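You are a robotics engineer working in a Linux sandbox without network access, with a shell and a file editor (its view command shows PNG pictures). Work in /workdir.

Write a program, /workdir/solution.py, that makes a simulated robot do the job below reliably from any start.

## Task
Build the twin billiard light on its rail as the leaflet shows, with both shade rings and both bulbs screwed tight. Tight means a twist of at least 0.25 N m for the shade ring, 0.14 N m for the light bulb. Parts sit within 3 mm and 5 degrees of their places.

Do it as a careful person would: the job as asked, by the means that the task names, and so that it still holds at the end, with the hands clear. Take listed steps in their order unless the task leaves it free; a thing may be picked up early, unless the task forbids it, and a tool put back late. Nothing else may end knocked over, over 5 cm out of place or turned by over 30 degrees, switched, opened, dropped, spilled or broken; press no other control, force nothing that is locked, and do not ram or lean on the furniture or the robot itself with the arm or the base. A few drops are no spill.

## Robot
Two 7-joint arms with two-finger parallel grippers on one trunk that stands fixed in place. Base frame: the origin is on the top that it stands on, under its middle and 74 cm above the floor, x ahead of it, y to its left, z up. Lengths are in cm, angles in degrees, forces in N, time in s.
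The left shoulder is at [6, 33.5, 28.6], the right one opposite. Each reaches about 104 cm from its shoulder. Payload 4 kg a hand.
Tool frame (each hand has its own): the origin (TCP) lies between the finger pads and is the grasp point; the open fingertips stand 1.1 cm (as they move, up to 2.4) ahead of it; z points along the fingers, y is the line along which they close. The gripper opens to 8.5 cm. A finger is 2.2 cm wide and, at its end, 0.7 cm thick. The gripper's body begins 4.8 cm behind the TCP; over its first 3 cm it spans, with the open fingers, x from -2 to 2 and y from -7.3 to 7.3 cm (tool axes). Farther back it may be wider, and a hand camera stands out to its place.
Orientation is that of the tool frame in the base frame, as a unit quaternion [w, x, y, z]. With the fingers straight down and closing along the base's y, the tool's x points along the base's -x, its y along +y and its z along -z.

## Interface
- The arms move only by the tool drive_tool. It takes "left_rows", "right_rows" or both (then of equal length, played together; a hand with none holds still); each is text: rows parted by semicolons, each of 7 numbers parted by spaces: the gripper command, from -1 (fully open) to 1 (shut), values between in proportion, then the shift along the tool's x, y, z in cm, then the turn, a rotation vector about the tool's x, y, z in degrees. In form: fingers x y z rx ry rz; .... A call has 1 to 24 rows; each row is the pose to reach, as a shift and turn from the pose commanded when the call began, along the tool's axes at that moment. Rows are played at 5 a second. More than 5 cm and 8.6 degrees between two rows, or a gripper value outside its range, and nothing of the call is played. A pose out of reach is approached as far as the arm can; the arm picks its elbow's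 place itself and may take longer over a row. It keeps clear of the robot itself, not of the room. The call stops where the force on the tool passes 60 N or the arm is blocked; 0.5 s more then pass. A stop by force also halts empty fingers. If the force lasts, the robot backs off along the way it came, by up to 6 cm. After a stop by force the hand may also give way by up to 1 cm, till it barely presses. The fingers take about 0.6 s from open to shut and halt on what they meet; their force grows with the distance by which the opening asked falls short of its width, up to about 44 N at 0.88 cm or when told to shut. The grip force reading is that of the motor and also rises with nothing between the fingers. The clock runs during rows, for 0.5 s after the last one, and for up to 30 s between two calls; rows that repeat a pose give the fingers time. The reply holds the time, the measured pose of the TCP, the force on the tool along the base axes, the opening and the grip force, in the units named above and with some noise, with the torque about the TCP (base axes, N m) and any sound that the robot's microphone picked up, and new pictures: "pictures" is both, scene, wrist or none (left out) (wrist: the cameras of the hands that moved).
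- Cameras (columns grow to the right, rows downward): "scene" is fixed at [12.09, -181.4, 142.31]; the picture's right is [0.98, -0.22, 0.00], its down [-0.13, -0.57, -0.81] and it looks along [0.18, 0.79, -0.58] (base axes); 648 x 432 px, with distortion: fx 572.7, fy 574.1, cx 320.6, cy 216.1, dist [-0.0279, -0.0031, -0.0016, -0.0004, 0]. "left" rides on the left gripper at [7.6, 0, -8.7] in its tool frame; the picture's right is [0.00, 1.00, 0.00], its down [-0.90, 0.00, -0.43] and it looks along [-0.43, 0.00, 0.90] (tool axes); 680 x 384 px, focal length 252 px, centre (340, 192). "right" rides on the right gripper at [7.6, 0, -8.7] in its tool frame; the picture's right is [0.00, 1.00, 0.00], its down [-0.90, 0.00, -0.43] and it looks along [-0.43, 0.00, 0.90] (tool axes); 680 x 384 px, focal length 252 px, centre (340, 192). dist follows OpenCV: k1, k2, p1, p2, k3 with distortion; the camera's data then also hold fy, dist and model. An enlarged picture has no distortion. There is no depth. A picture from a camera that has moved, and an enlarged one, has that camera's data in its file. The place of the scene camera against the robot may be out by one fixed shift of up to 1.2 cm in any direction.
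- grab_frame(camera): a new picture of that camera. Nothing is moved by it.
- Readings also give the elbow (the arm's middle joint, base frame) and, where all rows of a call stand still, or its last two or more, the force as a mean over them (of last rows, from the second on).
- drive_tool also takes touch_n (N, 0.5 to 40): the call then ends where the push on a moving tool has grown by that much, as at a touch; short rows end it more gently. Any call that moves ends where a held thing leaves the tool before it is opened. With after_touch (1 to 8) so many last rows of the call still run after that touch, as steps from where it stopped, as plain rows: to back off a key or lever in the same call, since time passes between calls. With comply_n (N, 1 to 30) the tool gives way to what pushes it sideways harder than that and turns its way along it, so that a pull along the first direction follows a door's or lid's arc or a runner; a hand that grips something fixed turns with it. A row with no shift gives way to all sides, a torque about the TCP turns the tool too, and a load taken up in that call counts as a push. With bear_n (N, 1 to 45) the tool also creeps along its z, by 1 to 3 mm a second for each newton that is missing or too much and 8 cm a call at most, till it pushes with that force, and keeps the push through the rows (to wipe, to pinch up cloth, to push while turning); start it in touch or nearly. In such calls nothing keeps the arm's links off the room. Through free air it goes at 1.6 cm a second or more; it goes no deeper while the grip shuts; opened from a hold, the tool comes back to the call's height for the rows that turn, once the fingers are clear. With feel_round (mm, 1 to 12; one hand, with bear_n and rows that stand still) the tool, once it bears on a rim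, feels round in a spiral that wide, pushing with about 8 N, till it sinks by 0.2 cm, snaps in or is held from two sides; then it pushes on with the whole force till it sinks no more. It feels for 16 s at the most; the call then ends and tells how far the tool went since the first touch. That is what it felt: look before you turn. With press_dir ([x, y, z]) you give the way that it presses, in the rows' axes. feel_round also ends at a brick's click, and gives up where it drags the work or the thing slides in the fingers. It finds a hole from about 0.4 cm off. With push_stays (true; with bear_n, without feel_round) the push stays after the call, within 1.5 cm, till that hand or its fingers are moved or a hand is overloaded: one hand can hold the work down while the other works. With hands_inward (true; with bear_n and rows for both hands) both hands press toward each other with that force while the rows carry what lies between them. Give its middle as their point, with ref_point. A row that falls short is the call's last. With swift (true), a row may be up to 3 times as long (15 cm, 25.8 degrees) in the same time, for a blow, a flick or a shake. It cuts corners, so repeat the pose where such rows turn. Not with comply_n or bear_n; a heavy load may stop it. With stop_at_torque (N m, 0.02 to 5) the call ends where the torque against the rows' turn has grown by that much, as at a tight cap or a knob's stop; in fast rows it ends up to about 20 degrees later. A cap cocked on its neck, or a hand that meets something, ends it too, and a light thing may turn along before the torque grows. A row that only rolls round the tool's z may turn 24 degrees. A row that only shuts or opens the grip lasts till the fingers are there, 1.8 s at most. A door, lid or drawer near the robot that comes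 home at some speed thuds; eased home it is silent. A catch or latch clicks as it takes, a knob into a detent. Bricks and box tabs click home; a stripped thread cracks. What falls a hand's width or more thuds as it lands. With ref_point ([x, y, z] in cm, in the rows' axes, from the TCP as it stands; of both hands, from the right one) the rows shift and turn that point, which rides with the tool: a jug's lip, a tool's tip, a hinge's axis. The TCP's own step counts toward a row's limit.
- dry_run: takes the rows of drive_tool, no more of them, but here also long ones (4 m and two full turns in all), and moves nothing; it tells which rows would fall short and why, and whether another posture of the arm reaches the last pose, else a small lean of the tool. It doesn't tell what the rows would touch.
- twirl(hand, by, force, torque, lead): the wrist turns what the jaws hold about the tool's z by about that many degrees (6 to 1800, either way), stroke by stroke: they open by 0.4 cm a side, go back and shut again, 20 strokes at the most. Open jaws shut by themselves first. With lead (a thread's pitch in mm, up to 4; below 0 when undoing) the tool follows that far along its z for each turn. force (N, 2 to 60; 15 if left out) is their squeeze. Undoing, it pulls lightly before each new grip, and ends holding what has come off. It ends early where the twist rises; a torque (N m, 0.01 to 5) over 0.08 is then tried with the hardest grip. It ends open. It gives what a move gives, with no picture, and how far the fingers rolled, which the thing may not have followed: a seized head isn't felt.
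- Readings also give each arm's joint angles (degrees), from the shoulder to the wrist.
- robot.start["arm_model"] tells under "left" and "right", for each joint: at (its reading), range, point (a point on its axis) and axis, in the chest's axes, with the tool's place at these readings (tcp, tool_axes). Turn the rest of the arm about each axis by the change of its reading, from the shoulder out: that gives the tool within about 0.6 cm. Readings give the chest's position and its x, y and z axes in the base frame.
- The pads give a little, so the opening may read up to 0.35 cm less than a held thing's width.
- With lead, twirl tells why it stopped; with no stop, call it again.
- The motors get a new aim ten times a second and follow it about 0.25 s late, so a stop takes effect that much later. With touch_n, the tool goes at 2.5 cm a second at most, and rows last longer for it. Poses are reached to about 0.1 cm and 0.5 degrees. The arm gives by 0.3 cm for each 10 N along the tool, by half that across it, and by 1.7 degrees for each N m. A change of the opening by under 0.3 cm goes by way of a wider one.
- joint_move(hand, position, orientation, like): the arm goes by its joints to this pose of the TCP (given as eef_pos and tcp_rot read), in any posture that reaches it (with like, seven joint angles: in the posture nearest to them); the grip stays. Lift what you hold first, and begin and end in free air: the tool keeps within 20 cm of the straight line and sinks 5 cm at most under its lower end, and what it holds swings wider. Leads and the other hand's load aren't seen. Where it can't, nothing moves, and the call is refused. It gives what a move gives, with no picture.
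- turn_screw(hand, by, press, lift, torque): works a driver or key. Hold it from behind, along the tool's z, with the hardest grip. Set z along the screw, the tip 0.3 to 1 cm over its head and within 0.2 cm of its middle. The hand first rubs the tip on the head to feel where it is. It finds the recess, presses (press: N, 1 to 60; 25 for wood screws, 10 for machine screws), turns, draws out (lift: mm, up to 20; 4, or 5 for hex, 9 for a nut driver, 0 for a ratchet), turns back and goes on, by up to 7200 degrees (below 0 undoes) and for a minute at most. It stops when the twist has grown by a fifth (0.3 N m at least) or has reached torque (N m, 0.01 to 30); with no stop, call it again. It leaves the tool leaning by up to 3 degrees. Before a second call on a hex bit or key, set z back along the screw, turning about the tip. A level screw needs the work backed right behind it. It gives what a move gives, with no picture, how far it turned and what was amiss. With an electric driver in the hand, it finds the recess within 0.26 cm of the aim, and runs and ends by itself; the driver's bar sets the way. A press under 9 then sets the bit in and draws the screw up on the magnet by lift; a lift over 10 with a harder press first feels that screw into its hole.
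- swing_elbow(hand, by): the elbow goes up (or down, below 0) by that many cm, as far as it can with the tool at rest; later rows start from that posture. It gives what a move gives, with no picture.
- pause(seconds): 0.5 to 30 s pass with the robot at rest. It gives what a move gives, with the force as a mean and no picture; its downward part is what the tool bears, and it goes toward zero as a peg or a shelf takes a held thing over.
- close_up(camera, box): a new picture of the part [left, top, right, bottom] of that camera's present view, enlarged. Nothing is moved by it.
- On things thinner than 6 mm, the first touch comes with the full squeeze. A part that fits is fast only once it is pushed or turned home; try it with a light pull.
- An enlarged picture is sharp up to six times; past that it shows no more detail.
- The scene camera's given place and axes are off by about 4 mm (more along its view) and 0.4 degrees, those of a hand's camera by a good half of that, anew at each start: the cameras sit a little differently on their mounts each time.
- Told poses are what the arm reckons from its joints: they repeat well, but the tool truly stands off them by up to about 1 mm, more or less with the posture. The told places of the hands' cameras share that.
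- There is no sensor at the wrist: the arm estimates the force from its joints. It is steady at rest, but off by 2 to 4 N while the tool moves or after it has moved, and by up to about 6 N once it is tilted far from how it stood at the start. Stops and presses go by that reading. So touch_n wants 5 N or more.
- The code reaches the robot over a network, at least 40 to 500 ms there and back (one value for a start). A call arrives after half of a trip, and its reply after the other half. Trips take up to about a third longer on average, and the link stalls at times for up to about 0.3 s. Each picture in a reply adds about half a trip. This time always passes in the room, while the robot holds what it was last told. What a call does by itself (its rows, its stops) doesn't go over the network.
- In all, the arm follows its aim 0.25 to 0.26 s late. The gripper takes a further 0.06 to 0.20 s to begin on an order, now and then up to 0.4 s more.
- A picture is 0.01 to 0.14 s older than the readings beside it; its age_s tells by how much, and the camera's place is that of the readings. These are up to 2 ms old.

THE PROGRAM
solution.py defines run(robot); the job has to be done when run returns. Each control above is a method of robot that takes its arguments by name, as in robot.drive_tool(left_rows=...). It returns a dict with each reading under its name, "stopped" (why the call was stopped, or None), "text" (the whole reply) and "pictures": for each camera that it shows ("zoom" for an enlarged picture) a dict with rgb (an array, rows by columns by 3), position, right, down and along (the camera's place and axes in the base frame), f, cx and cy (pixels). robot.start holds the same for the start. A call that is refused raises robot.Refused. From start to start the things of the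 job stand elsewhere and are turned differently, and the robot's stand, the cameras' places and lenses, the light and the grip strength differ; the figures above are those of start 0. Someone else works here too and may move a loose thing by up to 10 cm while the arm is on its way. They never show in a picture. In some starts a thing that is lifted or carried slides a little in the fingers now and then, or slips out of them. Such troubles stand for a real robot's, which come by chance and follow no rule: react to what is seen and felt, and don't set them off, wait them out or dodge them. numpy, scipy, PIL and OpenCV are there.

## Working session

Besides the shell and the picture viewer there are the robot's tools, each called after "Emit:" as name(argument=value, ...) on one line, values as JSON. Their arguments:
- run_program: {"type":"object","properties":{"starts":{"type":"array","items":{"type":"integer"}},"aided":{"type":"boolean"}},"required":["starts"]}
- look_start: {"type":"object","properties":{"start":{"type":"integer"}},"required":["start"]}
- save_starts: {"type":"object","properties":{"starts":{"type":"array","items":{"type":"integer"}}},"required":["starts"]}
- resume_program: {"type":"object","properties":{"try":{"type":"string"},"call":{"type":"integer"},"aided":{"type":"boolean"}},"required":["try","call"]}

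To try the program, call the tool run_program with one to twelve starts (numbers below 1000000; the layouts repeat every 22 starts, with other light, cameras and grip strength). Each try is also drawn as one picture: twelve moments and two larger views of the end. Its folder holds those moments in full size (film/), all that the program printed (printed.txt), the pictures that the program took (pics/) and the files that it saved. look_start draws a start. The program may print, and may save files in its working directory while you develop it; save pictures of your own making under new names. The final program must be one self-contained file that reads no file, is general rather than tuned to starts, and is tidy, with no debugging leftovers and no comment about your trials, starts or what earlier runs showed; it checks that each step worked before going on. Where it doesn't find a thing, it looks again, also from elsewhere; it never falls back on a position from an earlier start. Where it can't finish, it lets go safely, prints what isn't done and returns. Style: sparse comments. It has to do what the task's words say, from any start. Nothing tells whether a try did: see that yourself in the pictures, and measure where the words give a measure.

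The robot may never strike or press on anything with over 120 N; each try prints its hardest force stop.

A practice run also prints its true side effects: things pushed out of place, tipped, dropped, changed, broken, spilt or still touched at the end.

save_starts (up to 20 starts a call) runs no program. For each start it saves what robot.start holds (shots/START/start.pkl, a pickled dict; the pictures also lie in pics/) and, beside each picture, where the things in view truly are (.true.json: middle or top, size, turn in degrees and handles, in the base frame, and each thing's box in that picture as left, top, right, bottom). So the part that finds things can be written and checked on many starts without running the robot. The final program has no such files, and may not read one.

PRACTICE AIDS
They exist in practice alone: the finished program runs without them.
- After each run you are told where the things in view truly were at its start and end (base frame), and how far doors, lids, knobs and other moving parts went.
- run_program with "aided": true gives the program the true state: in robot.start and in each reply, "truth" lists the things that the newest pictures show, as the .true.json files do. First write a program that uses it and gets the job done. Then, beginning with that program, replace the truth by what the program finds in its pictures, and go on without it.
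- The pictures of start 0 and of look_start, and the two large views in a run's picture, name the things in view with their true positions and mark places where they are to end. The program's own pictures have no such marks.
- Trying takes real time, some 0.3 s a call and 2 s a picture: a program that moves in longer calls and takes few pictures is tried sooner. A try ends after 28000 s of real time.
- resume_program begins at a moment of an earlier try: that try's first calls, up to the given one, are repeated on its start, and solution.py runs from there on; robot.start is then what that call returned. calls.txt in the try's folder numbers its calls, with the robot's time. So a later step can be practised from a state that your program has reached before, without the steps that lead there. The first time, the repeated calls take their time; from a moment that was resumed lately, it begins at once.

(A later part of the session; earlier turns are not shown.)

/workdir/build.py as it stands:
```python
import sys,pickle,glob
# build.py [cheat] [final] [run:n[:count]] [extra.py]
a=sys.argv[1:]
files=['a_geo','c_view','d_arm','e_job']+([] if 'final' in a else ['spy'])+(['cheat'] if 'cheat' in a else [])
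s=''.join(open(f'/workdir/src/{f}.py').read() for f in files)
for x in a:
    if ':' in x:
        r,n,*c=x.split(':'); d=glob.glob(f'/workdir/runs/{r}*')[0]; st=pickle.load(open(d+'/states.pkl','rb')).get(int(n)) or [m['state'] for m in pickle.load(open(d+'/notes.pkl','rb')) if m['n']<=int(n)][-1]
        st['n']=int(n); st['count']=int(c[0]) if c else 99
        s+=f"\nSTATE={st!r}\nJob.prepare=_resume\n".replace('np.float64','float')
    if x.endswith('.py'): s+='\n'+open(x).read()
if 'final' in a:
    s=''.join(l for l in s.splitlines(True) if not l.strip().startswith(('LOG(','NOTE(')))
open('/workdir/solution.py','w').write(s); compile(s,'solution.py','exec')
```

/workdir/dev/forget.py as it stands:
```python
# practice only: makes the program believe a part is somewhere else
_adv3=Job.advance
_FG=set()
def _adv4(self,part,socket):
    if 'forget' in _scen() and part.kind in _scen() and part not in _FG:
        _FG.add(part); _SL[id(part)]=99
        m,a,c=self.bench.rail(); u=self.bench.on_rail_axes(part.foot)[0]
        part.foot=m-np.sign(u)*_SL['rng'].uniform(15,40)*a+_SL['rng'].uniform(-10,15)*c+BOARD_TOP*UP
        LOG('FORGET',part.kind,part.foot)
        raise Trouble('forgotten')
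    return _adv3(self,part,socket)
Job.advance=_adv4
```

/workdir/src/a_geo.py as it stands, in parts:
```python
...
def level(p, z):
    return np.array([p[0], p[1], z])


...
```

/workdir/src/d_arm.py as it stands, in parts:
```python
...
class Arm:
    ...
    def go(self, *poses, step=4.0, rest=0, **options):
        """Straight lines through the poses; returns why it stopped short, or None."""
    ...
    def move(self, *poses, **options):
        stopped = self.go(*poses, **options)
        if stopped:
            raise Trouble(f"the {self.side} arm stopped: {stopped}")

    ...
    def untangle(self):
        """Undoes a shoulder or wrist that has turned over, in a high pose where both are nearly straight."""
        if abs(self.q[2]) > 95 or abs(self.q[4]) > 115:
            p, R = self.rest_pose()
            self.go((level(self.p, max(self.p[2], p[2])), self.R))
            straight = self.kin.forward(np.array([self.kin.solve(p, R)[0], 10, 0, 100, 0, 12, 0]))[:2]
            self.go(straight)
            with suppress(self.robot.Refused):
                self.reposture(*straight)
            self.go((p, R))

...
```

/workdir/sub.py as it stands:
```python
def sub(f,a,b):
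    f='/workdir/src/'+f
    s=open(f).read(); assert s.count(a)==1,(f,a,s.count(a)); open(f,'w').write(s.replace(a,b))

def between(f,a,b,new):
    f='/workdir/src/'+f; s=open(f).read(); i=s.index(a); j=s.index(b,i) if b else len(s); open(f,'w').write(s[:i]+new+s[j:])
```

```bash
cd /workdir && W=200 ./lg 032_start32 'has left' 9 0; W=170 ./ev 032_start32 | sed -n '7,22p'; sed -n '/joint/,$p' runs/032_start32/log.txt | sed 's/  */ /g; s/ F \[.*\] g / /' | cut -c1-170 | head -64
```

```text
 184 t286 r [39.02 -4.58 14.93] q [33 31 -8 96 1 58 -34] F [0 0 0] g 6.91 0.0 
confirm gasket [0.04 -0. 0.01] 0.93 1.0 ERR [0.07 -0.11 0.1 ] tilt 30/33
 186 t288 r [38.83 -4.48 11.99] q [34 33 -8 99 1 53 -34] F [0 0 0] g 6.91 0.0 
confirm gasket [-0.05 0.02 -0.15] 0.91 1.0 ERR [0.02 -0.1 -0.05] tilt 34/33
 188 t290 r [38.8 -4.6 11.89] q [33 33 -8 100 1 52 -33] F [0 1 0] g 6.91 0.1 
 189 t291 r [38.73 -4.53 11.75] q [34 34 -8 99 2 52 -34] F [0 1 0] g 6.91 0.1 
 190 t292 r [38.75 -4.56 11.84] q [33 34 -8 99 1 53 -34] F [1 0 0] g 6.91 0.1 
 191 t293 r [38.75 -4.52 11.84] q [33 34 -8 99 1 53 -34] F [1 1 0] g 5.76 28.9 ('gasket', (38.3, -4.6, 10.3), 33)
 192 t295 r [38.68 -4.52 15.27] q [33 30 -8 97 1 58 -34] F [1 0 -1] g 0.0 23.3 STOP row 1 (right hand): the held thing left the tool ('gasket', (37.8, -4.6, 10.5), 5) IN [-0.36 -0.06 4.84]
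TROUBLE the gasket has left the fingers
search gasket [38.25 -4.61 0. ] [([37.9, -4.7, 8.7], 1, 0.59), ([37.9, -4.7, 8.7], 1, 0.58), ([37.9, -4.7, 9.1], 10, 0.54)] TRUE [37.9 -4.6 8.8] tilt 0
closer gasket [37.87 -4.72 8.73] [0.02 0.03 1. ] 0.75 ERR [-0.03 -0.12 -0.07] tilt 2/0
FIT 209 gasket 0
socket [0.02 -0.01 -0. ] 0.88
inspect gasket [0.06 -0.01 0.13] 0.9 askew [0.02 -0.04 0.01] 4 0.91 0.006 ERR [0.02 -0.1 0.08] tilt 0/0
TANGLED wrist
TANGLED shoulder
TANGLED both
TANGLED wrist
TANGLED shoulder
TANGLED both
 221 t374 joint r [ 67.54 -46.85 42.72] q [ -48 14 -44 99 -132 -17 137] 6.48 0.1 
 222 t376 drive r [ 46.65 -42.11 38.2 ] q [ -57 31 -79 75 -149 -97 152] 6.48 0.1 
TANGLED wrist
 223 t377 drive r [ 46.68 -42.13 38.18] q [ -57 31 -79 75 -149 -97 152] 6.48 0.0 
 224 t380 drive r [ 67.51 -46.69 42.72] q [ -60 20 -64 98 -115 -24 125] 6.48 0.0 
 225 t386 joint r [ 67.52 -46.75 42.82] q [-12 10 0 100 -1 11 1] 6.48 0.0 
 226 t389 drive r [ 46.67 -42.11 38.1 ] q [-12 14 2 77 0 89 1] 6.48 0.0 
 227 t393 drive r [37.66 -4.66 22.76] q [ 26 22 -22 96 8 64 -8] 6.48 0.0 
 228 t397 drive r [ 46.75 -42.11 37.99] q [-11 14 2 77 -1 89 2] 6.48 0.0 
 229 t400 drive r [ 67.56 -46.87 42.8 ] q [-10 10 3 100 0 12 -1] 6.48 0.0 
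 230 t407 joint r [ 67.55 -46.78 42.85] q [144 -10 157 101 8 12 -5] 6.48 0.1 
 231 t410 drive r [ 46.65 -42.1 37.97] q [139 -15 145 78 9 89 -5] 6.48 0.1 
TANGLED shoulder
 232 t411 drive r [ 46.67 -42.09 37.97] q [139 -15 145 78 9 89 -5] 6.48 0.1 
 233 t413 drive r [ 67.58 -46.92 42.75] q [140 -11 152 101 18 13 -14] 6.48 0.0 
 234 t420 joint r [ 67.55 -46.82 42.84] q [-11 10 3 100 -4 12 4] 6.48 0.1 
 235 t423 drive r [ 46.66 -42.06 38.17] q [-12 14 0 76 0 90 1] 6.48 0.1 
 236 t427 drive r [37.76 -4.68 22.44] q [ 25 22 -23 96 9 63 -9] 6.48 0.0 
 237 t431 drive r [ 46.63 -42.18 38.01] q [-12 14 2 77 0 89 1] 6.48 0.0 
 238 t434 drive r [ 67.51 -46.68 42.83] q [-12 10 1 100 -2 12 2] 6.48 0.1 
 239 t442 joint r [ 67.53 -46.85 42.84] q [-30 11 -20 100 22 12 -20] 6.48 0.0 
 240 t445 drive r [ 46.65 -42.09 38.16] q [-34 17 -31 76 8 90 -7] 6.48 0.0 
TANGLED both
 241 t449 drive r [37.93 -4.64 22.32] q [ 10 28 -47 96 22 66 -21] 6.48 0.1 
 242 t451 swing r [37.92 -4.68 22.37] q [ 25 23 -23 96 10 63 -9] 6.48 0.0 
 243 t455 drive r [ 46.58 -42.24 37.91] q [-13 14 1 77 -1 89 2] 6.48 0.0 
 244 t457 drive l [67.5 46.95 42.83] q [ -4 10 10 100 -10 12 9] 6.91 0.0 
 245 t465 joint l [67.5 46.93 42.82] q [ -47 14 -42 99 -135 -16 140] 6.91 0.0 
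 246 t467 drive l [47.12 42.25 38.25] q [ -55 30 -75 74 -150 -97 154] 6.91 0.0 
TANGLED wrist
 247 t468 drive l [47.12 42.22 38.15] q [ -54 30 -75 74 -150 -97 153] 6.91 0.1 
 248 t470 drive l [67.53 46.91 42.79] q [ -59 19 -61 99 -117 -22 126] 6.91 0.0 
 249 t477 joint l [67.57 46.93 42.85] q [-12 10 1 100 -1 12 0] 6.91 0.1 
 250 t480 drive l [47.05 42.3 38.14] q [-12 15 2 76 0 90 2] 6.91 0.2 
 251 t483 drive l [55.46 13.01 22.43] q [ 16 35 -11 74 6 72 -4] 6.91 0.1 
 252 t487 drive l [47.09 42.3 38.07] q [-11 15 2 76 -1 89 2] 6.91 0.1 
 253 t489 drive l [67.57 46.9 42.8 ] q [-11 10 2 100 0 12 0] 6.91 0.1 
 254 t497 joint l [67.53 46.92 42.88] q [143 -10 155 101 10 12 -7] 6.91 0.1 
 255 t499 drive l [47.08 42.35 38.04] q [139 -16 145 77 10 90 -5] 6.91 0.0 
TANGLED shoulder
 256 t500 drive l [47.1 42.35 38.02] q [140 -16 145 77 10 90 -5] 6.91 0.1 
 257 t502 drive l [67.62 46.82 42.82] q [139 -11 151 101 16 12 -12] 6.91 0.0 
 258 t510 joint l [67.54 46.99 42.84] q [-11 10 2 100 -1 12 1] 6.91 0.1 
 259 t512 drive l [47.07 42.21 38.08] q [-11 14 2 76 -1 89 2] 6.91 0.1 
 260 t516 drive l [55.42 13.01 22.5 ] q [ 15 35 -12 74 7 72 -5] 6.91 0.1 
 261 t519 drive l [47.08 42.4 38. ] q [-12 14 1 76 0 89 2] 6.91 0.1 
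 262 t522 drive l [67.57 46.88 42.79] q [-12 10 1 100 -1 12 1] 6.91 0.0 
 263 t530 joint l [67.53 46.94 42.86] q [-31 11 -22 99 22 13 -20] 6.91 0.1 
 264 t533 drive l [47.13 42.25 38.07] q [-35 17 -32 75 9 90 -8] 6.91 0.1 
TANGLED both
 265 t537 drive l [55.46 13.08 22.32] q [ 2 40 -37 73 23 75 -16] 6.91 0.0 
 266 t538 swing l [55.44 13.15 22.37] q [ 10 36 -21 74 12 73 -8] 6.91 0.1 
 267 t542 drive l [47.01 42.28 37.99] q [-19 15 -8 76 2 89 -1] 6.91 0.0 
 268 t543 drive l [47.01 42.25 40.99] q [-19 15 -8 70 2 94 -1] 6.91 0.0 
 269 t544 drive l [47.14 42.25 37.92] q [-19 15 -8 76 2 90 -1] 6.91 0.1 
```

```bash
cd /workdir; python - <<'EOF'
import sys; sys.path.insert(0,'/workdir')
from sub import *
sub('d_arm.py','''            self.go((level(self.p, max(self.p[2], p[2])), self.R))''','''            self.move((level(self.p, max(self.p[2], p[2])), self.R))''')
EOF
for r in 031_start23 030_start111 028_start1 031_start22 030_start110 028_start0; do grep -m2 ' drive ' runs/$r/log.txt | cut -c1-60 | tr '\n' ' '; echo; done; ls shots | tr '\n' ' '
```

```text
  3 t1 drive r [ 42.27 -18.13  37.98] q [ -9  14 -41  80   9   4 t2 drive l [35.25 13.21 37.98] q [ 10   7 -27  87   3  8 
  3 t2 drive r [ 48.06 -25.25  37.98] q [-24  23 -54  74  19   4 t3 drive l [43.81 14.06 37.95] q [  4  18 -33  75  10  9 
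  3 t2 drive r [ 47.62 -26.11  38.06] q [-32  28 -71  74  27   4 t3 drive l [43.92 13.56 37.99] q [  0  19 -40  74  12  9 
  3 t1 drive r [ 49.88 -33.57  38.03] q [  27   19   42   74   4 t2 drive l [42.63 17.24 38.03] q [-11  17 -47  79  12  8 
  3 t1 drive r [ 49.84 -33.56  38.08] q [133 -38  92  74  38   4 t2 drive l [45.04  9.48 37.98] q [ 16  21 -24  68   8  9 
  3 t2 drive r [ 49.89 -33.51  38.06] q [  34   21   54   74   4 t3 drive l [44.03 13.22 38.09] q [  5  19 -32  74  10  9 
0 1 10 11 12 13 14 15 16 17 18 19 2 20 21 22 23 3 4 5 6 7 8 9 
```

Emit:
save_starts(starts=[40,41,42,43,44,45,46,47,48,49,50,51])

```text
shots/40: start.pkl, pics/000_scene.true.json, pics/000_right.true.json, pics/000_left.true.json
shots/41: start.pkl, pics/000_scene.true.json, pics/000_right.true.json, pics/000_left.true.json
shots/42: start.pkl, pics/000_scene.true.json, pics/000_right.true.json, pics/000_left.true.json
shots/43: start.pkl, pics/000_scene.true.json, pics/000_right.true.json, pics/000_left.true.json
shots/44: start.pkl, pics/000_scene.true.json, pics/000_right.true.json, pics/000_left.true.json
shots/45: start.pkl, pics/000_scene.true.json, pics/000_right.true.json, pics/000_left.true.json
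shots/46: start.pkl, pics/000_scene.true.json, pics/000_right.true.json, pics/000_left.true.json
shots/47: start.pkl, pics/000_scene.true.json, pics/000_right.true.json, pics/000_left.true.json
shots/48: start.pkl, pics/000_scene.true.json, pics/000_right.true.json, pics/000_left.true.json
start 49: the simulator could not run this start; take another
shots/50: start.pkl, pics/000_scene.true.json, pics/000_right.true.json, pics/000_left.true.json
shots/51: start.pkl, pics/000_scene.true.json, pics/000_right.true.json, pics/000_left.true.json
```

```bash
cd /workdir && cat > dev/ids.py <<'EOF'
import sys,pickle,os
d={}
for i,s in enumerate(sys.argv[1:]):
    if os.path.exists(f'/workdir/shots/{s}/start.pkl'):
        st=pickle.load(open(f'/workdir/shots/{s}/start.pkl','rb')); d[tuple(round(x) for x in st['pictures']['scene']['position'])]=i
print('_ID=',d)
EOF
python dev/ids.py $(seq 40 51) > /tmp/ids.py; cat /tmp/ids.py
cat > /tmp/plan.py <<'EOF'
SEED=400; TIMES=2
PLAN=[('bulb',),('bulb',),('bulb',),('bulb',),('washer',),('washer',),('washer','collar'),('collar','gasket'),('ring',),('shade','ring'),('gasket','washer'),('forget','collar','gasket','shade','washer')]
EOF
python build.py /tmp/plan.py dev/slip.py dev/forget.py /tmp/ids.py
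```

```text
_ID= {(40, -138, 126): 0, (110, -3, 98): 1, (84, 1, 115): 2, (129, -5, 82): 3, (47, -77, 80): 4, (33, -109, 95): 5, (31, -73, 87): 6, (114, 7, 92): 7, (122, 1, 88): 8, (123, -2, 86): 10, (118, 0, 91): 11}
```

Emit:
save_starts(starts=[52])

```text
shots/52: start.pkl, pics/000_scene.true.json, pics/000_right.true.json, pics/000_left.true.json
```

```bash
cd /workdir && python dev/ids.py 40 41 42 43 44 45 46 47 48 52 50 51 > /tmp/ids.py; cat /tmp/ids.py; python build.py /tmp/plan.py dev/slip.py dev/forget.py /tmp/ids.py
```

```text
_ID= {(40, -138, 126): 0, (110, -3, 98): 1, (84, 1, 115): 2, (129, -5, 82): 3, (47, -77, 80): 4, (33, -109, 95): 5, (31, -73, 87): 6, (114, 7, 92): 7, (122, 1, 88): 8, (127, -8, 130): 9, (123, -2, 86): 10, (118, 0, 91): 11}
```

Emit:
run_program(starts=[40,41,42,43,44,45,46,47,48,52,50,51], aided=true)

```text
start 40: the program ran to its end; ended at 2421 s after 923 calls; force stops 0; side effects: none; picture: runs/035_start40/film.png
truly, at the start (base frame, cm): ribbed lamp collar middle [49.1, -17.3, 3.6], turned 135.0 degrees; shade gasket middle [42.8, -23.7, 4.4], turned 135.0 degrees; lamp shade middle [21.6, -20.2, 4.7], turned 135.0 degrees; brass washer middle [36.4, -30.1, 4.3], turned 135.0 degrees; ribbed lamp collar middle [68.2, 1.8, 3.6], turned 135.0 degrees; shade gasket middle [74.6, 8.1, 4.4], turned 135.0 degrees; lamp shade middle [71.1, 29.3, 4.7], turned 135.0 degrees; brass washer middle [81.0, 14.5, 4.3], turned 135.0 degrees; shade ring middle [30.1, -36.4, 2.4], turned 135.0 degrees; light bulb middle [55.9, -10.6, 6.0], turned 135.0 degrees; shade ring middle [87.3, 20.9, 2.4], turned 135.0 degrees; light bulb middle [61.5, -5.0, 6.0], turned 135.0 degrees; billiard light leaflet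 middle [24.8, 19.5, 13.3], turned 46.0 degrees; light rail middle [46.7, 4.2, 6.2], turned 45.0 degrees; lamp work board middle [50.6, 0.4, 2.3], turned 45.0 degrees
truly, at the end (base frame, cm): ribbed lamp collar middle [37.8, -4.5, 6.6], turned 150.0 degrees; lamp shade middle [37.8, -4.7, 12.0], turned 133.0 degrees; brass washer middle [37.7, -4.6, 9.3], turned 167.0 degrees; ribbed lamp collar middle [55.5, 13.1, 6.6], turned 120.0 degrees; lamp shade middle [55.4, 13.0, 12.0], turned 136.0 degrees; brass washer middle [55.6, 13.1, 9.3], turned 133.0 degrees; shade ring middle [37.8, -4.6, 10.2], turned 155.0 degrees; light bulb middle [37.8, -4.6, 13.2], turned 108.0 degrees; shade ring middle [55.5, 13.1, 10.2], turned 95.0 degrees; light bulb middle [52.1, -0.6, 4.4], turned 159.0 degrees; teal t-shirt middle [43.8, 67.7, 3.5], its own corners (two of the hem, then the upper outer ends) [[46.4, 73.7, 0.1], [46.1, 66.8, 0.1], [35.6, 61.0, 0.1], [39.4, 68.8, 0.1]], the middle of its top edge [41.2, 68.1, 7.7], 17% lying open; billiard light leaflet middle [24.8, 19.5, 13.3], turned 46.0 degrees
Looking again: the right arm stopped: the held thing left the tool
Looking again: the right arm stopped: the held thing left the tool
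Looking again: the left arm stopped: the held thing left the tool
Looking again: the left arm stopped: the held thing left the tool
Looking again: the socket doesn't show
Looking again: the bulb isn't where it was
Looking again: the left arm stopped: it fell short
Giving up: the bulb doesn't come to sit right
Not fitted: bulb

start 41: the program ran to its end; ended at 2340 s after 831 calls; force stops 0; side effects: none; picture: runs/035_start41/film.png
truly, at the start (base frame, cm): ribbed lamp collar middle [49.1, -17.3, 3.6], turned 135.0 degrees; shade gasket middle [42.8, -23.7, 4.4], turned 135.0 degrees; lamp shade middle [21.6, -20.2, 4.7], turned 135.0 degrees; brass washer middle [36.4, -30.1, 4.3], turned 135.0 degrees; ribbed lamp collar middle [68.2, 1.8, 3.6], turned 135.0 degrees; shade gasket middle [74.6, 8.1, 4.4], turned 135.0 degrees; lamp shade middle [71.1, 29.3, 4.7], turned 135.0 degrees; brass washer middle [81.0, 14.5, 4.3], turned 135.0 degrees; shade ring middle [30.1, -36.4, 2.4], turned 135.0 degrees; light bulb middle [55.9, -10.6, 6.0], turned 135.0 degrees; shade ring middle [87.3, 20.9, 2.4], turned 135.0 degrees; light bulb middle [61.5, -5.0, 6.0], turned 135.0 degrees; billiard light leaflet middle [24.5, 23.6, 13.3], turned 42.0 degrees; light rail middle [46.7, 4.2, 6.2], turned 45.0 degrees; lamp work board middle [50.6, 0.4, 2.3], turned 45.0 degrees
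truly, at the end (base frame, cm): ribbed lamp collar middle [37.9, -4.6, 6.6], turned 149.0 degrees; lamp shade middle [37.8, -4.6, 12.0], turned 132.0 degrees; brass washer middle [37.8, -4.6, 9.3], turned 166.0 degrees; ribbed lamp collar middle [55.6, 13.1, 6.6], turned 119.0 degrees; lamp shade middle [55.5, 13.1, 12.0], turned 135.0 degrees; brass washer middle [55.5, 13.0, 9.3], turned 132.0 degrees; shade ring middle [37.8, -4.6, 10.2], turned 166.0 degrees; light bulb middle [37.8, -4.6, 13.2], turned 139.0 degrees; shade ring middle [55.5, 13.1, 10.2], turned 89.0 degrees; light bulb middle [39.1, -8.9, 11.8], turned 100.0 degrees; billiard light leaflet middle [24.5, 23.6, 13.3], turned 42.0 degrees; teal t-shirt middle [43.8, 67.7, 3.5], its own corners (two of the hem, then the upper outer ends) [[46.4, 73.7, 0.1], [46.1, 66.8, 0.1], [35.6, 61.0, 0.1], [39.4, 68.8, 0.1]], the middle of its top edge [41.2, 68.1, 7.7], 17% lying open
Looking again: the right arm stopped: the held thing left the tool
Looking again: the right arm stopped: the held thing left the tool
Looking again: the left arm stopped: the held thing left the tool
Looking again: the right arm stopped: it fell short
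Looking again: the bulb isn't where it was
Looking again: the left arm stopped: the held thing left the tool
Looking again: the bulb lies where no hand can take it
Looking again: the bulb lies where no hand can take it
Looking again: the bulb lies where no hand can take it
Looking again: the bulb lies where no hand can take it
Looking again: the bulb lies where no hand can take it
Giving up: the bulb doesn't come to sit right
Not fitted: bulb

start 42: the program ran to its end; ended at 2265 s after 850 calls; force stops 0; side effects: none; picture: runs/035_start42/film.png
truly, at the start (base frame, cm): ribbed lamp collar middle [49.1, -17.3, 3.6], turned 135.0 degrees; shade gasket middle [42.8, -23.7, 4.4], turned 135.0 degrees; lamp shade middle [21.6, -20.2, 4.7], turned 135.0 degrees; brass washer middle [36.4, -30.1, 4.3], turned 135.0 degrees; ribbed lamp collar middle [68.2, 1.8, 3.6], turned 135.0 degrees; shade gasket middle [74.6, 8.1, 4.4], turned 135.0 degrees; lamp shade middle [71.1, 29.3, 4.7], turned 135.0 degrees; brass washer middle [81.0, 14.5, 4.3], turned 135.0 degrees; shade ring middle [30.1, -36.4, 2.4], turned 135.0 degrees; light bulb middle [55.9, -10.6, 6.0], turned 135.0 degrees; shade ring middle [87.3, 20.9, 2.4], turned 135.0 degrees; light bulb middle [61.5, -5.0, 6.0], turned 135.0 degrees; teal t-shirt middle [43.8, 67.7, 3.5], its own corners (two of the hem, then the upper outer ends) [[46.4, 73.7, 0.1], [46.1, 66.8, 0.1], [35.6, 61.0, 0.1], [39.4, 68.8, 0.1]], the middle of its top edge [41.2, 68.1, 7.7], 17% lying open; billiard light leaflet middle [33.5, 29.1, 13.3], turned 51.0 degrees; lamp work board middle [50.6, 0.4, 2.3], turned 45.0 degrees
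truly, at the end (base frame, cm): ribbed lamp collar middle [37.8, -4.5, 6.6], turned 135.0 degrees; lamp shade middle [37.8, -4.5, 12.0], turned 132.0 degrees; brass washer middle [37.8, -4.5, 9.3], turned 167.0 degrees; ribbed lamp collar middle [55.5, 13.2, 6.6], turned 122.0 degrees; lamp shade middle [55.4, 13.2, 12.0], turned 139.0 degrees; brass washer middle [55.5, 13.1, 9.3], turned 137.0 degrees; shade ring middle [37.8, -4.5, 10.2], turned 141.0 degrees; light bulb middle [37.8, -4.5, 13.2], turned 35.0 degrees; shade ring middle [55.5, 13.1, 10.2], turned 123.0 degrees; light bulb middle [55.5, 13.1, 13.2], turned -101.0 degrees; billiard light leaflet middle [33.5, 29.1, 13.3], turned 51.0 degrees; teal t-shirt middle [43.8, 67.7, 3.5], its own corners (two of the hem, then the upper outer ends) [[46.4, 73.7, 0.1], [46.1, 66.8, 0.1], [35.6, 61.0, 0.1], [39.4, 68.8, 0.1]], the middle of its top edge [41.2, 68.1, 7.7], 17% lying open
Looking again: the ring isn't where it was
Looking again: the right arm stopped: the held thing left the tool
Looking again: the right arm stopped: the held thing left the tool
Looking again: the left arm stopped: the held thing left the tool
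Looking again: the right arm stopped: it fell short
Looking again: the left arm stopped: the held thing left the tool
Looking again: a pose is out of the left arm's reach
The light is built; both rings and both bulbs are tight.

start 43: the program ran to its end; ended at 2418 s after 799 calls; force stops 0; side effects: light bulb a on the floor; picture: runs/035_start43/film.png
truly, at the start (base frame, cm): ribbed lamp collar middle [49.1, -17.3, 3.6], turned 135.0 degrees; shade gasket middle [42.8, -23.7, 4.4], turned 135.0 degrees; lamp shade middle [21.6, -20.2, 4.7], turned 135.0 degrees; brass washer middle [36.4, -30.1, 4.3], turned 135.0 degrees; ribbed lamp collar middle [68.2, 1.8, 3.6], turned 135.0 degrees; shade gasket middle [74.6, 8.1, 4.4], turned 135.0 degrees; lamp shade middle [71.1, 29.3, 4.7], turned 135.0 degrees; brass washer middle [81.0, 14.5, 4.3], turned 135.0 degrees; shade ring middle [30.1, -36.4, 2.4], turned 135.0 degrees; light bulb middle [55.9, -10.6, 6.0], turned 135.0 degrees; shade ring middle [87.3, 20.9, 2.4], turned 135.0 degrees; light bulb middle [61.5, -5.0, 6.0], turned 135.0 degrees; billiard light leaflet middle [35.2, 30.0, 13.3], turned 42.0 degrees; light rail middle [46.7, 4.2, 6.2], turned 45.0 degrees; lamp work board middle [50.6, 0.4, 2.3], turned 45.0 degrees
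truly, at the end (base frame, cm): ribbed lamp collar middle [37.8, -4.5, 6.6], turned 149.0 degrees; lamp shade middle [37.8, -4.5, 12.0], turned 133.0 degrees; brass washer middle [37.8, -4.6, 9.3], turned 168.0 degrees; ribbed lamp collar middle [55.5, 13.1, 6.6], turned 120.0 degrees; lamp shade middle [55.5, 13.1, 12.0], turned 137.0 degrees; brass washer middle [55.5, 13.1, 9.3], turned 133.0 degrees; shade ring middle [37.8, -4.6, 10.2], turned 148.0 degrees; light bulb middle [61.0, -37.0, -72.1], turned -30.0 degrees; shade ring middle [55.5, 13.1, 10.2], turned 135.0 degrees; light bulb middle [61.5, -5.0, 6.0], turned 135.0 degrees; billiard light leaflet middle [35.2, 30.0, 13.3], turned 42.0 degrees; teal t-shirt middle [43.8, 67.7, 3.5], its own corners (two of the hem, then the upper outer ends) [[46.4, 73.7, 0.1], [46.1, 66.8, 0.1], [35.6, 61.0, 0.1], [39.4, 68.8, 0.1]], the middle of its top edge [41.2, 68.1, 7.7], 17% lying open
Looking again: the right arm stopped: the held thing left the tool
Looking again: the right arm stopped: the held thing left the tool
Giving up: the bulb is nowhere to be seen
Not fitted: bulb, bulb

start 44: the program ran to its end; ended at 1497 s after 608 calls; force stops 0; side effects: none; picture: runs/035_start44/film.png
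truly, at the start (base frame, cm): ribbed lamp collar middle [49.1, -17.3, 3.6], turned 135.0 degrees; shade gasket middle [42.8, -23.7, 4.4], turned 135.0 degrees; lamp shade middle [21.6, -20.2, 4.7], turned 135.0 degrees; brass washer middle [36.4, -30.1, 4.3], turned 135.0 degrees; ribbed lamp collar middle [68.2, 1.8, 3.6], turned 135.0 degrees; shade gasket middle [74.6, 8.1, 4.4], turned 135.0 degrees; lamp shade middle [71.1, 29.3, 4.7], turned 135.0 degrees; brass washer middle [81.0, 14.5, 4.3], turned 135.0 degrees; shade ring middle [30.1, -36.4, 2.4], turned 135.0 degrees; light bulb middle [55.9, -10.6, 6.0], turned 135.0 degrees; shade ring middle [87.3, 20.9, 2.4], turned 135.0 degrees; light bulb middle [61.5, -4.9, 6.0], turned 135.0 degrees; light rail middle [46.7, 4.2, 6.2], turned 45.0 degrees; billiard light leaflet middle [27.3, 30.0, 13.3], turned 44.0 degrees; lamp work board middle [50.6, 0.4, 2.3], turned 45.0 degrees
truly, at the end (base frame, cm): ribbed lamp collar middle [37.9, -4.6, 6.6], turned 135.0 degrees; lamp shade middle [37.8, -4.6, 12.0], turned 134.0 degrees; brass washer middle [37.8, -4.7, 9.4], turned -131.0 degrees; ribbed lamp collar middle [55.5, 13.1, 6.6], turned 120.0 degrees; lamp shade middle [55.5, 13.1, 12.0], turned 137.0 degrees; brass washer middle [67.5, 13.4, 1.9], turned 125.0 degrees; shade ring middle [30.0, -36.4, 2.4], turned 135.0 degrees; light bulb middle [55.9, -10.6, 6.0], turned 135.0 degrees; shade ring middle [87.3, 20.9, 2.4], turned 135.0 degrees; light bulb middle [61.5, -4.9, 6.0], turned 135.0 degrees; billiard light leaflet middle [27.3, 30.0, 13.3], turned 44.0 degrees
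Looking again: the right arm stopped: the held thing left the tool
Looking again: the right arm stopped: the held thing left the tool
Looking again: the washer has left the fingers
Looking again: the left arm stopped: the held thing left the tool
Looking again: the washer lies where no hand can take it
Looking again: the washer lies where no hand can take it
Looking again: the washer lies where no hand can take it
Looking again: the washer lies where no hand can take it
Looking again: the washer lies where no hand can take it
Looking again: the washer lies where no hand can take it
Looking again: the washer lies where no hand can take it
Looking again: the washer lies where no hand can take it
Looking again: the washer lies where no hand can take it
Looking again: the washer lies where no hand can take it
Giving up: the washer doesn't come to sit right
Not fitted: washer

start 45: the program ran to its end; ended at 938 s after 515 calls; force stops 0; side effects: none; picture: runs/035_start45/film.png
truly, at the start (base frame, cm): ribbed lamp collar middle [49.1, -17.3, 3.6], turned 135.0 degrees; shade gasket middle [42.8, -23.7, 4.4], turned 135.0 degrees; lamp shade middle [21.6, -20.2, 4.7], turned 135.0 degrees; brass washer middle [36.4, -30.1, 4.3], turned 135.0 degrees; ribbed lamp collar middle [68.2, 1.8, 3.6], turned 135.0 degrees; shade gasket middle [74.6, 8.1, 4.4], turned 135.0 degrees; lamp shade middle [71.1, 29.3, 4.7], turned 135.0 degrees; brass washer middle [81.0, 14.5, 4.3], turned 135.0 degrees; shade ring middle [30.1, -36.4, 2.4], turned 135.0 degrees; light bulb middle [55.9, -10.6, 6.0], turned 135.0 degrees; shade ring middle [87.3, 20.9, 2.4], turned 135.0 degrees; light bulb middle [61.5, -5.0, 6.0], turned 135.0 degrees; light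 rail middle [46.7, 4.2, 6.2], turned 45.0 degrees; lamp work board middle [50.6, 0.4, 2.3], turned 45.0 degrees; billiard light leaflet middle [36.9, 33.2, 13.3], turned 41.0 degrees
truly, at the end (base frame, cm): ribbed lamp collar middle [37.9, -4.5, 6.6], turned 149.0 degrees; lamp shade middle [37.9, -4.5, 12.0], turned 132.0 degrees; brass washer middle [37.8, -4.6, 9.4], turned 60.0 degrees; ribbed lamp collar middle [55.4, 13.1, 6.6], turned 120.0 degrees; shade gasket middle [55.5, 13.0, 8.8], turned 109.0 degrees; lamp shade middle [55.5, 13.2, 12.0], turned 136.0 degrees; brass washer middle [55.5, 13.1, 9.4], turned 137.0 degrees; shade ring middle [30.0, -36.4, 2.4], turned 135.0 degrees; light bulb middle [55.8, -10.6, 6.0], turned 135.0 degrees; shade ring middle [87.3, 20.9, 2.4], turned 135.0 degrees; light bulb middle [61.5, -4.9, 6.0], turned 135.0 degrees; billiard light leaflet middle [36.9, 33.2, 13.3], turned 41.0 degrees
Looking again: the right arm stopped: the held thing left the tool
Looking again: the right arm stopped: the held thing left the tool
Looking again: the right arm stopped: stopped in row 7 (right hand): the held thing left the tool; the commanded pose is now the measured one
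Looking again: the left arm stopped: the held thing left the tool
Looking again: the left arm stopped: the held thing left the tool
The light is built; both rings and both bulbs are tight.

start 46: the program ran to its end; ended at 1665 s after 667 calls; force stops 0; side effects: none; picture: runs/035_start46/film.png
truly, at the start (base frame, cm): ribbed lamp collar middle [49.1, -17.3, 3.6], turned 135.0 degrees; shade gasket middle [42.8, -23.7, 4.4], turned 135.0 degrees; lamp shade middle [21.6, -20.2, 4.7], turned 135.0 degrees; brass washer middle [36.4, -30.1, 4.3], turned 135.0 degrees; ribbed lamp collar middle [68.2, 1.8, 3.6], turned 135.0 degrees; shade gasket middle [74.6, 8.1, 4.4], turned 135.0 degrees; lamp shade middle [71.1, 29.3, 4.7], turned 135.0 degrees; brass washer middle [81.0, 14.5, 4.3], turned 135.0 degrees; shade ring middle [30.1, -36.4, 2.4], turned 135.0 degrees; light bulb middle [55.9, -10.6, 6.0], turned 135.0 degrees; shade ring middle [87.3, 20.9, 2.4], turned 135.0 degrees; light bulb middle [61.5, -5.0, 6.0], turned 135.0 degrees; teal t-shirt middle [43.8, 67.7, 3.5], its own corners (two of the hem, then the upper outer ends) [[46.4, 73.7, 0.1], [46.1, 66.8, 0.1], [35.6, 61.0, 0.1], [39.4, 68.8, 0.1]], the middle of its top edge [41.2, 68.1, 7.7], 17% lying open; lamp work board middle [50.6, 0.4, 2.3], turned 45.0 degrees; light rail middle [46.7, 4.2, 6.2], turned 45.0 degrees
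truly, at the end (base frame, cm): ribbed lamp collar middle [37.8, -4.6, 6.6], turned -19.0 degrees; lamp shade middle [37.8, -4.5, 12.0], turned 133.0 degrees; brass washer middle [37.9, -4.6, 9.4], turned -157.0 degrees; ribbed lamp collar middle [55.5, 13.1, 6.6], turned -59.0 degrees; shade gasket middle [55.4, 13.1, 8.8], turned 84.0 degrees; lamp shade middle [65.4, 5.1, 4.7], turned -164.0 degrees; brass washer middle [55.5, 13.1, 9.2], turned 88.0 degrees; shade ring middle [30.1, -36.4, 2.4], turned 135.0 degrees; light bulb middle [55.9, -10.6, 6.0], turned 135.0 degrees; light bulb middle [61.5, -5.9, 6.1], turned 147.0 degrees
Looking again: the left arm stopped: the held thing left the tool
Looking again: the left arm stopped: the held thing left the tool
Looking again: the right arm stopped: the held thing left the tool
Looking again: the right arm stopped: the held thing left the tool
Looking again: the right arm stopped: the held thing left the tool
Looking again: the washer has left the fingers
Looking again: the right arm stopped: the held thing left the tool
Looking again: the left arm stopped: the held thing left the tool
Looking again: the left arm stopped: the held thing left the tool
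The light is built; both rings and both bulbs are tight.

start 47: the program ran to its end; ended at 1096 s after 477 calls; force stops 0; side effects: none; picture: runs/035_start47/film.png
truly, at the start (base frame, cm): ribbed lamp collar middle [49.1, -17.3, 3.6], turned 135.0 degrees; shade gasket middle [42.8, -23.7, 4.4], turned 135.0 degrees; lamp shade middle [21.6, -20.2, 4.7], turned 135.0 degrees; brass washer middle [36.4, -30.1, 4.3], turned 135.0 degrees; ribbed lamp collar middle [68.2, 1.8, 3.6], turned 135.0 degrees; shade gasket middle [74.6, 8.1, 4.4], turned 135.0 degrees; lamp shade middle [71.1, 29.3, 4.7], turned 135.0 degrees; brass washer middle [81.0, 14.5, 4.3], turned 135.0 degrees; shade ring middle [30.1, -36.4, 2.4], turned 135.0 degrees; light bulb middle [55.9, -10.6, 6.0], turned 135.0 degrees; shade ring middle [87.3, 20.9, 2.4], turned 135.0 degrees; light bulb middle [61.5, -5.0, 6.0], turned 135.0 degrees; billiard light leaflet middle [34.3, 32.9, 13.3], turned 43.0 degrees; teal t-shirt middle [43.8, 67.7, 3.5], its own corners (two of the hem, then the upper outer ends) [[46.4, 73.7, 0.1], [46.1, 66.8, 0.1], [35.6, 61.0, 0.1], [39.4, 68.8, 0.1]], the middle of its top edge [41.2, 68.1, 7.7], 17% lying open; lamp work board middle [50.6, 0.4, 2.3], turned 45.0 degrees; polisher lid middle [2.9, 83.5, 33.1], turned to -0.0 degrees (shut 0.0, open 102.0)
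truly, at the end (base frame, cm): ribbed lamp collar middle [37.8, -4.7, 6.6], turned 107.0 degrees; shade gasket middle [37.8, -4.6, 8.8], turned 110.0 degrees; lamp shade middle [21.6, -20.2, 4.7], turned 135.0 degrees; brass washer middle [36.4, -30.1, 4.3], turned 135.0 degrees; ribbed lamp collar middle [55.5, 13.0, 6.6], turned 160.0 degrees; shade gasket middle [55.5, 13.0, 8.8], turned 36.0 degrees; lamp shade middle [71.1, 29.3, 4.7], turned 135.0 degrees; brass washer middle [81.0, 14.5, 4.3], turned 135.0 degrees; shade ring middle [30.1, -36.4, 2.4], turned 135.0 degrees; light bulb middle [55.9, -10.6, 6.0], turned 135.0 degrees; shade ring middle [87.3, 20.8, 2.4], turned 135.0 degrees; light bulb middle [61.5, -5.0, 6.0], turned 135.0 degrees; billiard light leaflet middle [34.3, 32.9, 13.3], turned 43.0 degrees; teal t-shirt middle [43.8, 67.7, 3.5], its own corners (two of the hem, then the upper outer ends) [[46.4, 73.7, 0.1], [46.1, 66.8, 0.1], [35.6, 61.0, 0.1], [39.4, 68.8, 0.1]], the middle of its top edge [41.2, 68.1, 7.7], 17% lying open
truly, parts that move: polisher lid turns from 0 (shut) to 102 (open) degrees: -0 at the start, -0 to -0 on the way, -0 at the end
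Looking again: the left arm stopped: the held thing left the tool
Looking again: the left arm stopped: the held thing left the tool
Looking again: the right arm stopped: the held thing left the tool
Looking again: the right arm stopped: the held thing left the tool
Looking again: the right arm stopped: the held thing left the tool
Looking again: the right arm stopped: the held thing left the tool
Looking again: the left arm stopped: the held thing left the tool
Looking again: the left arm stopped: the held thing left the tool
The light is built; both rings and both bulbs are tight.

start 48: the program ran to its end; ended at 951 s after 483 calls; force stops 0; side effects: none; picture: runs/035_start48/film.png
truly, at the start (base frame, cm): ribbed lamp collar middle [49.1, -17.3, 3.6], turned 135.0 degrees; shade gasket middle [42.8, -23.7, 4.4], turned 135.0 degrees; lamp shade middle [21.6, -20.2, 4.7], turned 135.0 degrees; brass washer middle [36.4, -30.1, 4.3], turned 135.0 degrees; ribbed lamp collar middle [68.2, 1.8, 3.6], turned 135.0 degrees; shade gasket middle [74.6, 8.1, 4.4], turned 135.0 degrees; lamp shade middle [71.1, 29.3, 4.7], turned 135.0 degrees; brass washer middle [81.0, 14.5, 4.3], turned 135.0 degrees; shade ring middle [30.1, -36.4, 2.4], turned 135.0 degrees; light bulb middle [55.9, -10.6, 6.0], turned 135.0 degrees; shade ring middle [87.3, 20.9, 2.4], turned 135.0 degrees; light bulb middle [61.5, -4.9, 6.0], turned 135.0 degrees; light rail middle [46.7, 4.2, 6.2], turned 45.0 degrees; billiard light leaflet middle [29.0, 28.3, 13.3], turned 41.0 degrees; lamp work board middle [50.6, 0.4, 2.3], turned 45.0 degrees
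truly, at the end (base frame, cm): ribbed lamp collar middle [37.9, -4.6, 6.6], turned 150.0 degrees; lamp shade middle [37.9, -4.6, 12.0], turned 133.0 degrees; brass washer middle [36.4, -30.1, 4.3], turned 135.0 degrees; ribbed lamp collar middle [55.6, 13.0, 6.6], turned 122.0 degrees; shade gasket middle [55.6, 13.1, 8.8], turned 107.0 degrees; lamp shade middle [44.0, 17.8, 4.7], turned 128.0 degrees; brass washer middle [81.0, 14.5, 4.3], turned 135.0 degrees; shade ring middle [37.9, -4.6, 11.2], turned 152.0 degrees; light bulb middle [55.9, -10.6, 6.0], turned 135.0 degrees; shade ring middle [55.5, 13.1, 11.2], turned 17.0 degrees; light bulb middle [61.5, -5.0, 6.0], turned 135.0 degrees; billiard light leaflet middle [29.0, 28.4, 13.3], turned 41.0 degrees; teal t-shirt middle [43.8, 67.7, 3.5], its own corners (two of the hem, then the upper outer ends) [[46.4, 73.7, 0.1], [46.1, 66.8, 0.1], [35.6, 61.0, 0.1], [39.4, 68.8, 0.1]], the middle of its top edge [41.2, 68.1, 7.7], 17% lying open
Looking again: the left arm stopped: the held thing left the tool
Looking again: the left arm stopped: the held thing left the tool
Looking again: the right arm stopped: the held thing left the tool
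Looking again: the right arm stopped: the held thing left the tool
The light is built; both rings and both bulbs are tight.

start 52: the program ran to its end; ended at 1401 s after 635 calls; force stops 0; side effects: none; picture: runs/035_start52/film.png
truly, at the start (base frame, cm): ribbed lamp collar middle [49.1, -17.3, 3.6], turned 135.0 degrees; shade gasket middle [42.8, -23.7, 4.4], turned 135.0 degrees; lamp shade middle [21.6, -20.2, 4.7], turned 135.0 degrees; brass washer middle [36.4, -30.1, 4.3], turned 135.0 degrees; ribbed lamp collar middle [68.2, 1.8, 3.6], turned 135.0 degrees; shade gasket middle [74.6, 8.1, 4.4], turned 135.0 degrees; lamp shade middle [71.1, 29.3, 4.7], turned 135.0 degrees; brass washer middle [81.0, 14.5, 4.3], turned 135.0 degrees; shade ring middle [30.1, -36.4, 2.4], turned 135.0 degrees; light bulb middle [55.9, -10.6, 6.0], turned 135.0 degrees; shade ring middle [87.3, 20.9, 2.4], turned 135.0 degrees; light bulb middle [61.5, -5.0, 6.0], turned 135.0 degrees; teal t-shirt middle [43.8, 67.7, 3.5], its own corners (two of the hem, then the upper outer ends) [[46.4, 73.7, 0.1], [46.1, 66.8, 0.1], [35.6, 61.0, 0.1], [39.4, 68.8, 0.1]], the middle of its top edge [41.2, 68.1, 7.7], 17% lying open; light rail middle [46.7, 4.2, 6.2], turned 45.0 degrees; lamp work board middle [50.6, 0.4, 2.3], turned 45.0 degrees
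truly, at the end (base frame, cm): ribbed lamp collar middle [37.9, -4.6, 6.6], turned 149.0 degrees; lamp shade middle [37.9, -4.6, 12.0], turned -174.0 degrees; brass washer middle [36.4, -30.1, 4.3], turned 135.0 degrees; ribbed lamp collar middle [55.5, 13.0, 6.6], turned 120.0 degrees; lamp shade middle [55.5, 13.1, 12.0], turned 140.0 degrees; brass washer middle [81.0, 14.5, 4.3], turned 135.0 degrees; shade ring middle [37.8, -4.6, 11.2], turned -92.0 degrees; light bulb middle [55.9, -10.6, 6.0], turned 135.0 degrees; shade ring middle [55.5, 13.1, 11.2], turned 137.0 degrees; light bulb middle [61.5, -5.0, 6.0], turned 135.0 degrees; billiard light leaflet middle [25.0, 22.5, 13.3], turned 34.0 degrees; teal t-shirt middle [43.8, 67.7, 3.5], its own corners (two of the hem, then the upper outer ends) [[46.4, 73.7, 0.1], [46.1, 66.8, 0.1], [35.6, 61.0, 0.1], [39.4, 68.8, 0.1]], the middle of its top edge [41.2, 68.1, 7.7], 17% lying open
Looking again: the left arm stopped: the held thing left the tool
Looking again: the left arm stopped: the held thing left the tool
Looking again: the right arm stopped: the held thing left the tool
Looking again: the right arm stopped: the held thing left the tool
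Looking again: the left arm stopped: the held thing left the tool
Looking again: the left arm stopped: the held thing left the tool
Looking again: the right arm stopped: the held thing left the tool
Looking again: the right arm stopped: the held thing left the tool
The light is built; both rings and both bulbs are tight.

start 50: the program ran to its end; ended at 1358 s after 663 calls; force stops 0; side effects: none; picture: runs/035_start50/film.png
truly, at the start (base frame, cm): ribbed lamp collar middle [49.1, -17.3, 3.6], turned 135.0 degrees; shade gasket middle [42.8, -23.7, 4.4], turned 135.0 degrees; lamp shade middle [21.6, -20.2, 4.7], turned 135.0 degrees; brass washer middle [36.4, -30.1, 4.3], turned 135.0 degrees; ribbed lamp collar middle [68.2, 1.8, 3.6], turned 135.0 degrees; shade gasket middle [74.6, 8.1, 4.4], turned 135.0 degrees; lamp shade middle [71.1, 29.3, 4.7], turned 135.0 degrees; brass washer middle [81.0, 14.5, 4.3], turned 135.0 degrees; shade ring middle [30.1, -36.4, 2.4], turned 135.0 degrees; light bulb middle [55.9, -10.6, 6.0], turned 135.0 degrees; shade ring middle [87.3, 20.9, 2.4], turned 135.0 degrees; light bulb middle [61.5, -5.0, 6.0], turned 135.0 degrees; billiard light leaflet middle [24.9, 24.8, 13.3], turned 46.0 degrees; light rail middle [46.7, 4.2, 6.2], turned 45.0 degrees; lamp work board middle [50.6, 0.4, 2.3], turned 45.0 degrees
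truly, at the end (base frame, cm): ribbed lamp collar middle [37.8, -4.6, 6.6], turned 135.0 degrees; lamp shade middle [37.9, -4.6, 12.0], turned 132.0 degrees; brass washer middle [37.9, -4.5, 9.4], turned -44.0 degrees; ribbed lamp collar middle [55.5, 13.1, 6.6], turned 120.0 degrees; shade gasket middle [55.5, 13.1, 8.8], turned -176.0 degrees; lamp shade middle [55.5, 13.0, 12.0], turned 135.0 degrees; brass washer middle [55.6, 13.1, 9.4], turned 171.0 degrees; shade ring middle [30.0, -36.4, 2.4], turned 135.0 degrees; light bulb middle [55.8, -10.6, 6.0], turned 135.0 degrees; shade ring middle [87.3, 20.9, 2.4], turned 135.0 degrees; light bulb middle [61.5, -4.9, 6.0], turned 135.0 degrees; billiard light leaflet middle [24.9, 24.8, 13.3], turned 46.0 degrees; teal t-shirt middle [43.8, 67.7, 3.5], its own corners (two of the hem, then the upper outer ends) [[46.4, 73.7, 0.1], [46.1, 66.8, 0.1], [35.6, 61.0, 0.1], [39.4, 68.8, 0.1]], the middle of its top edge [41.2, 68.1, 7.7], 17% lying open
Looking again: the right arm stopped: the held thing left the tool
Looking again: the right arm stopped: the held thing left the tool
Looking again: the left arm stopped: the held thing left the tool
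Looking again: the left arm stopped: the held thing left the tool
Looking again: the right arm stopped: the held thing left the tool
Looking again: the right arm stopped: the held thing left the tool
Looking again: the left arm stopped: the held thing left the tool
Looking again: the left arm stopped: the held thing left the tool
The light is built; both rings and both bulbs are tight.

start 51: the program ran to its end; ended at 3953 s after 1269 calls; force stops 0; side effects: none; picture: runs/035_start51/film.png
truly, at the start (base frame, cm): ribbed lamp collar middle [49.1, -17.3, 3.6], turned 135.0 degrees; shade gasket middle [42.8, -23.7, 4.4], turned 135.0 degrees; lamp shade middle [21.6, -20.2, 4.7], turned 135.0 degrees; brass washer middle [36.4, -30.1, 4.3], turned 135.0 degrees; ribbed lamp collar middle [68.2, 1.8, 3.6], turned 135.0 degrees; shade gasket middle [74.6, 8.1, 4.4], turned 135.0 degrees; lamp shade middle [71.1, 29.3, 4.7], turned 135.0 degrees; brass washer middle [81.0, 14.5, 4.3], turned 135.0 degrees; shade ring middle [30.1, -36.4, 2.4], turned 135.0 degrees; light bulb middle [55.9, -10.6, 6.0], turned 135.0 degrees; shade ring middle [87.3, 20.9, 2.4], turned 135.0 degrees; light bulb middle [61.5, -5.0, 6.0], turned 135.0 degrees; billiard light leaflet middle [22.8, 22.9, 13.3], turned 45.0 degrees; light rail middle [46.7, 4.2, 6.2], turned 45.0 degrees; lamp work board middle [50.6, 0.4, 2.3], turned 45.0 degrees
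truly, at the end (base frame, cm): ribbed lamp collar middle [37.9, -4.6, 6.6], turned 150.0 degrees; lamp shade middle [37.9, -4.6, 12.0], turned 132.0 degrees; brass washer middle [37.9, -4.6, 9.4], turned 167.0 degrees; ribbed lamp collar middle [55.5, 13.1, 6.6], turned 120.0 degrees; shade gasket middle [55.4, 13.1, 8.8], turned 86.0 degrees; lamp shade middle [55.5, 13.0, 12.0], turned 136.0 degrees; brass washer middle [55.5, 13.1, 9.4], turned 133.0 degrees; shade ring middle [30.0, -36.4, 2.4], turned 135.0 degrees; light bulb middle [55.9, -10.6, 6.0], turned 135.0 degrees; shade ring middle [87.3, 20.8, 2.4], turned 135.0 degrees; light bulb middle [61.5, -5.0, 6.0], turned 135.0 degrees; billiard light leaflet middle [22.8, 22.9, 13.3], turned 45.0 degrees; teal t-shirt middle [43.8, 67.7, 3.5], its own corners (two of the hem, then the upper outer ends) [[46.4, 73.7, 0.1], [46.1, 66.8, 0.1], [35.6, 61.0, 0.1], [39.4, 68.8, 0.1]], the middle of its top edge [41.2, 68.1, 7.7], 17% lying open
Looking again: forgotten
Looking again: forgotten
Looking again: the collar isn't where it was
Looking again: forgotten
Looking again: forgotten
Looking again: the gasket lies where no hand can take it
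Looking again: forgotten
Looking again: forgotten
Looking again: forgotten
Looking again: forgotten
The light is built; both rings and both bulbs are tight.
```

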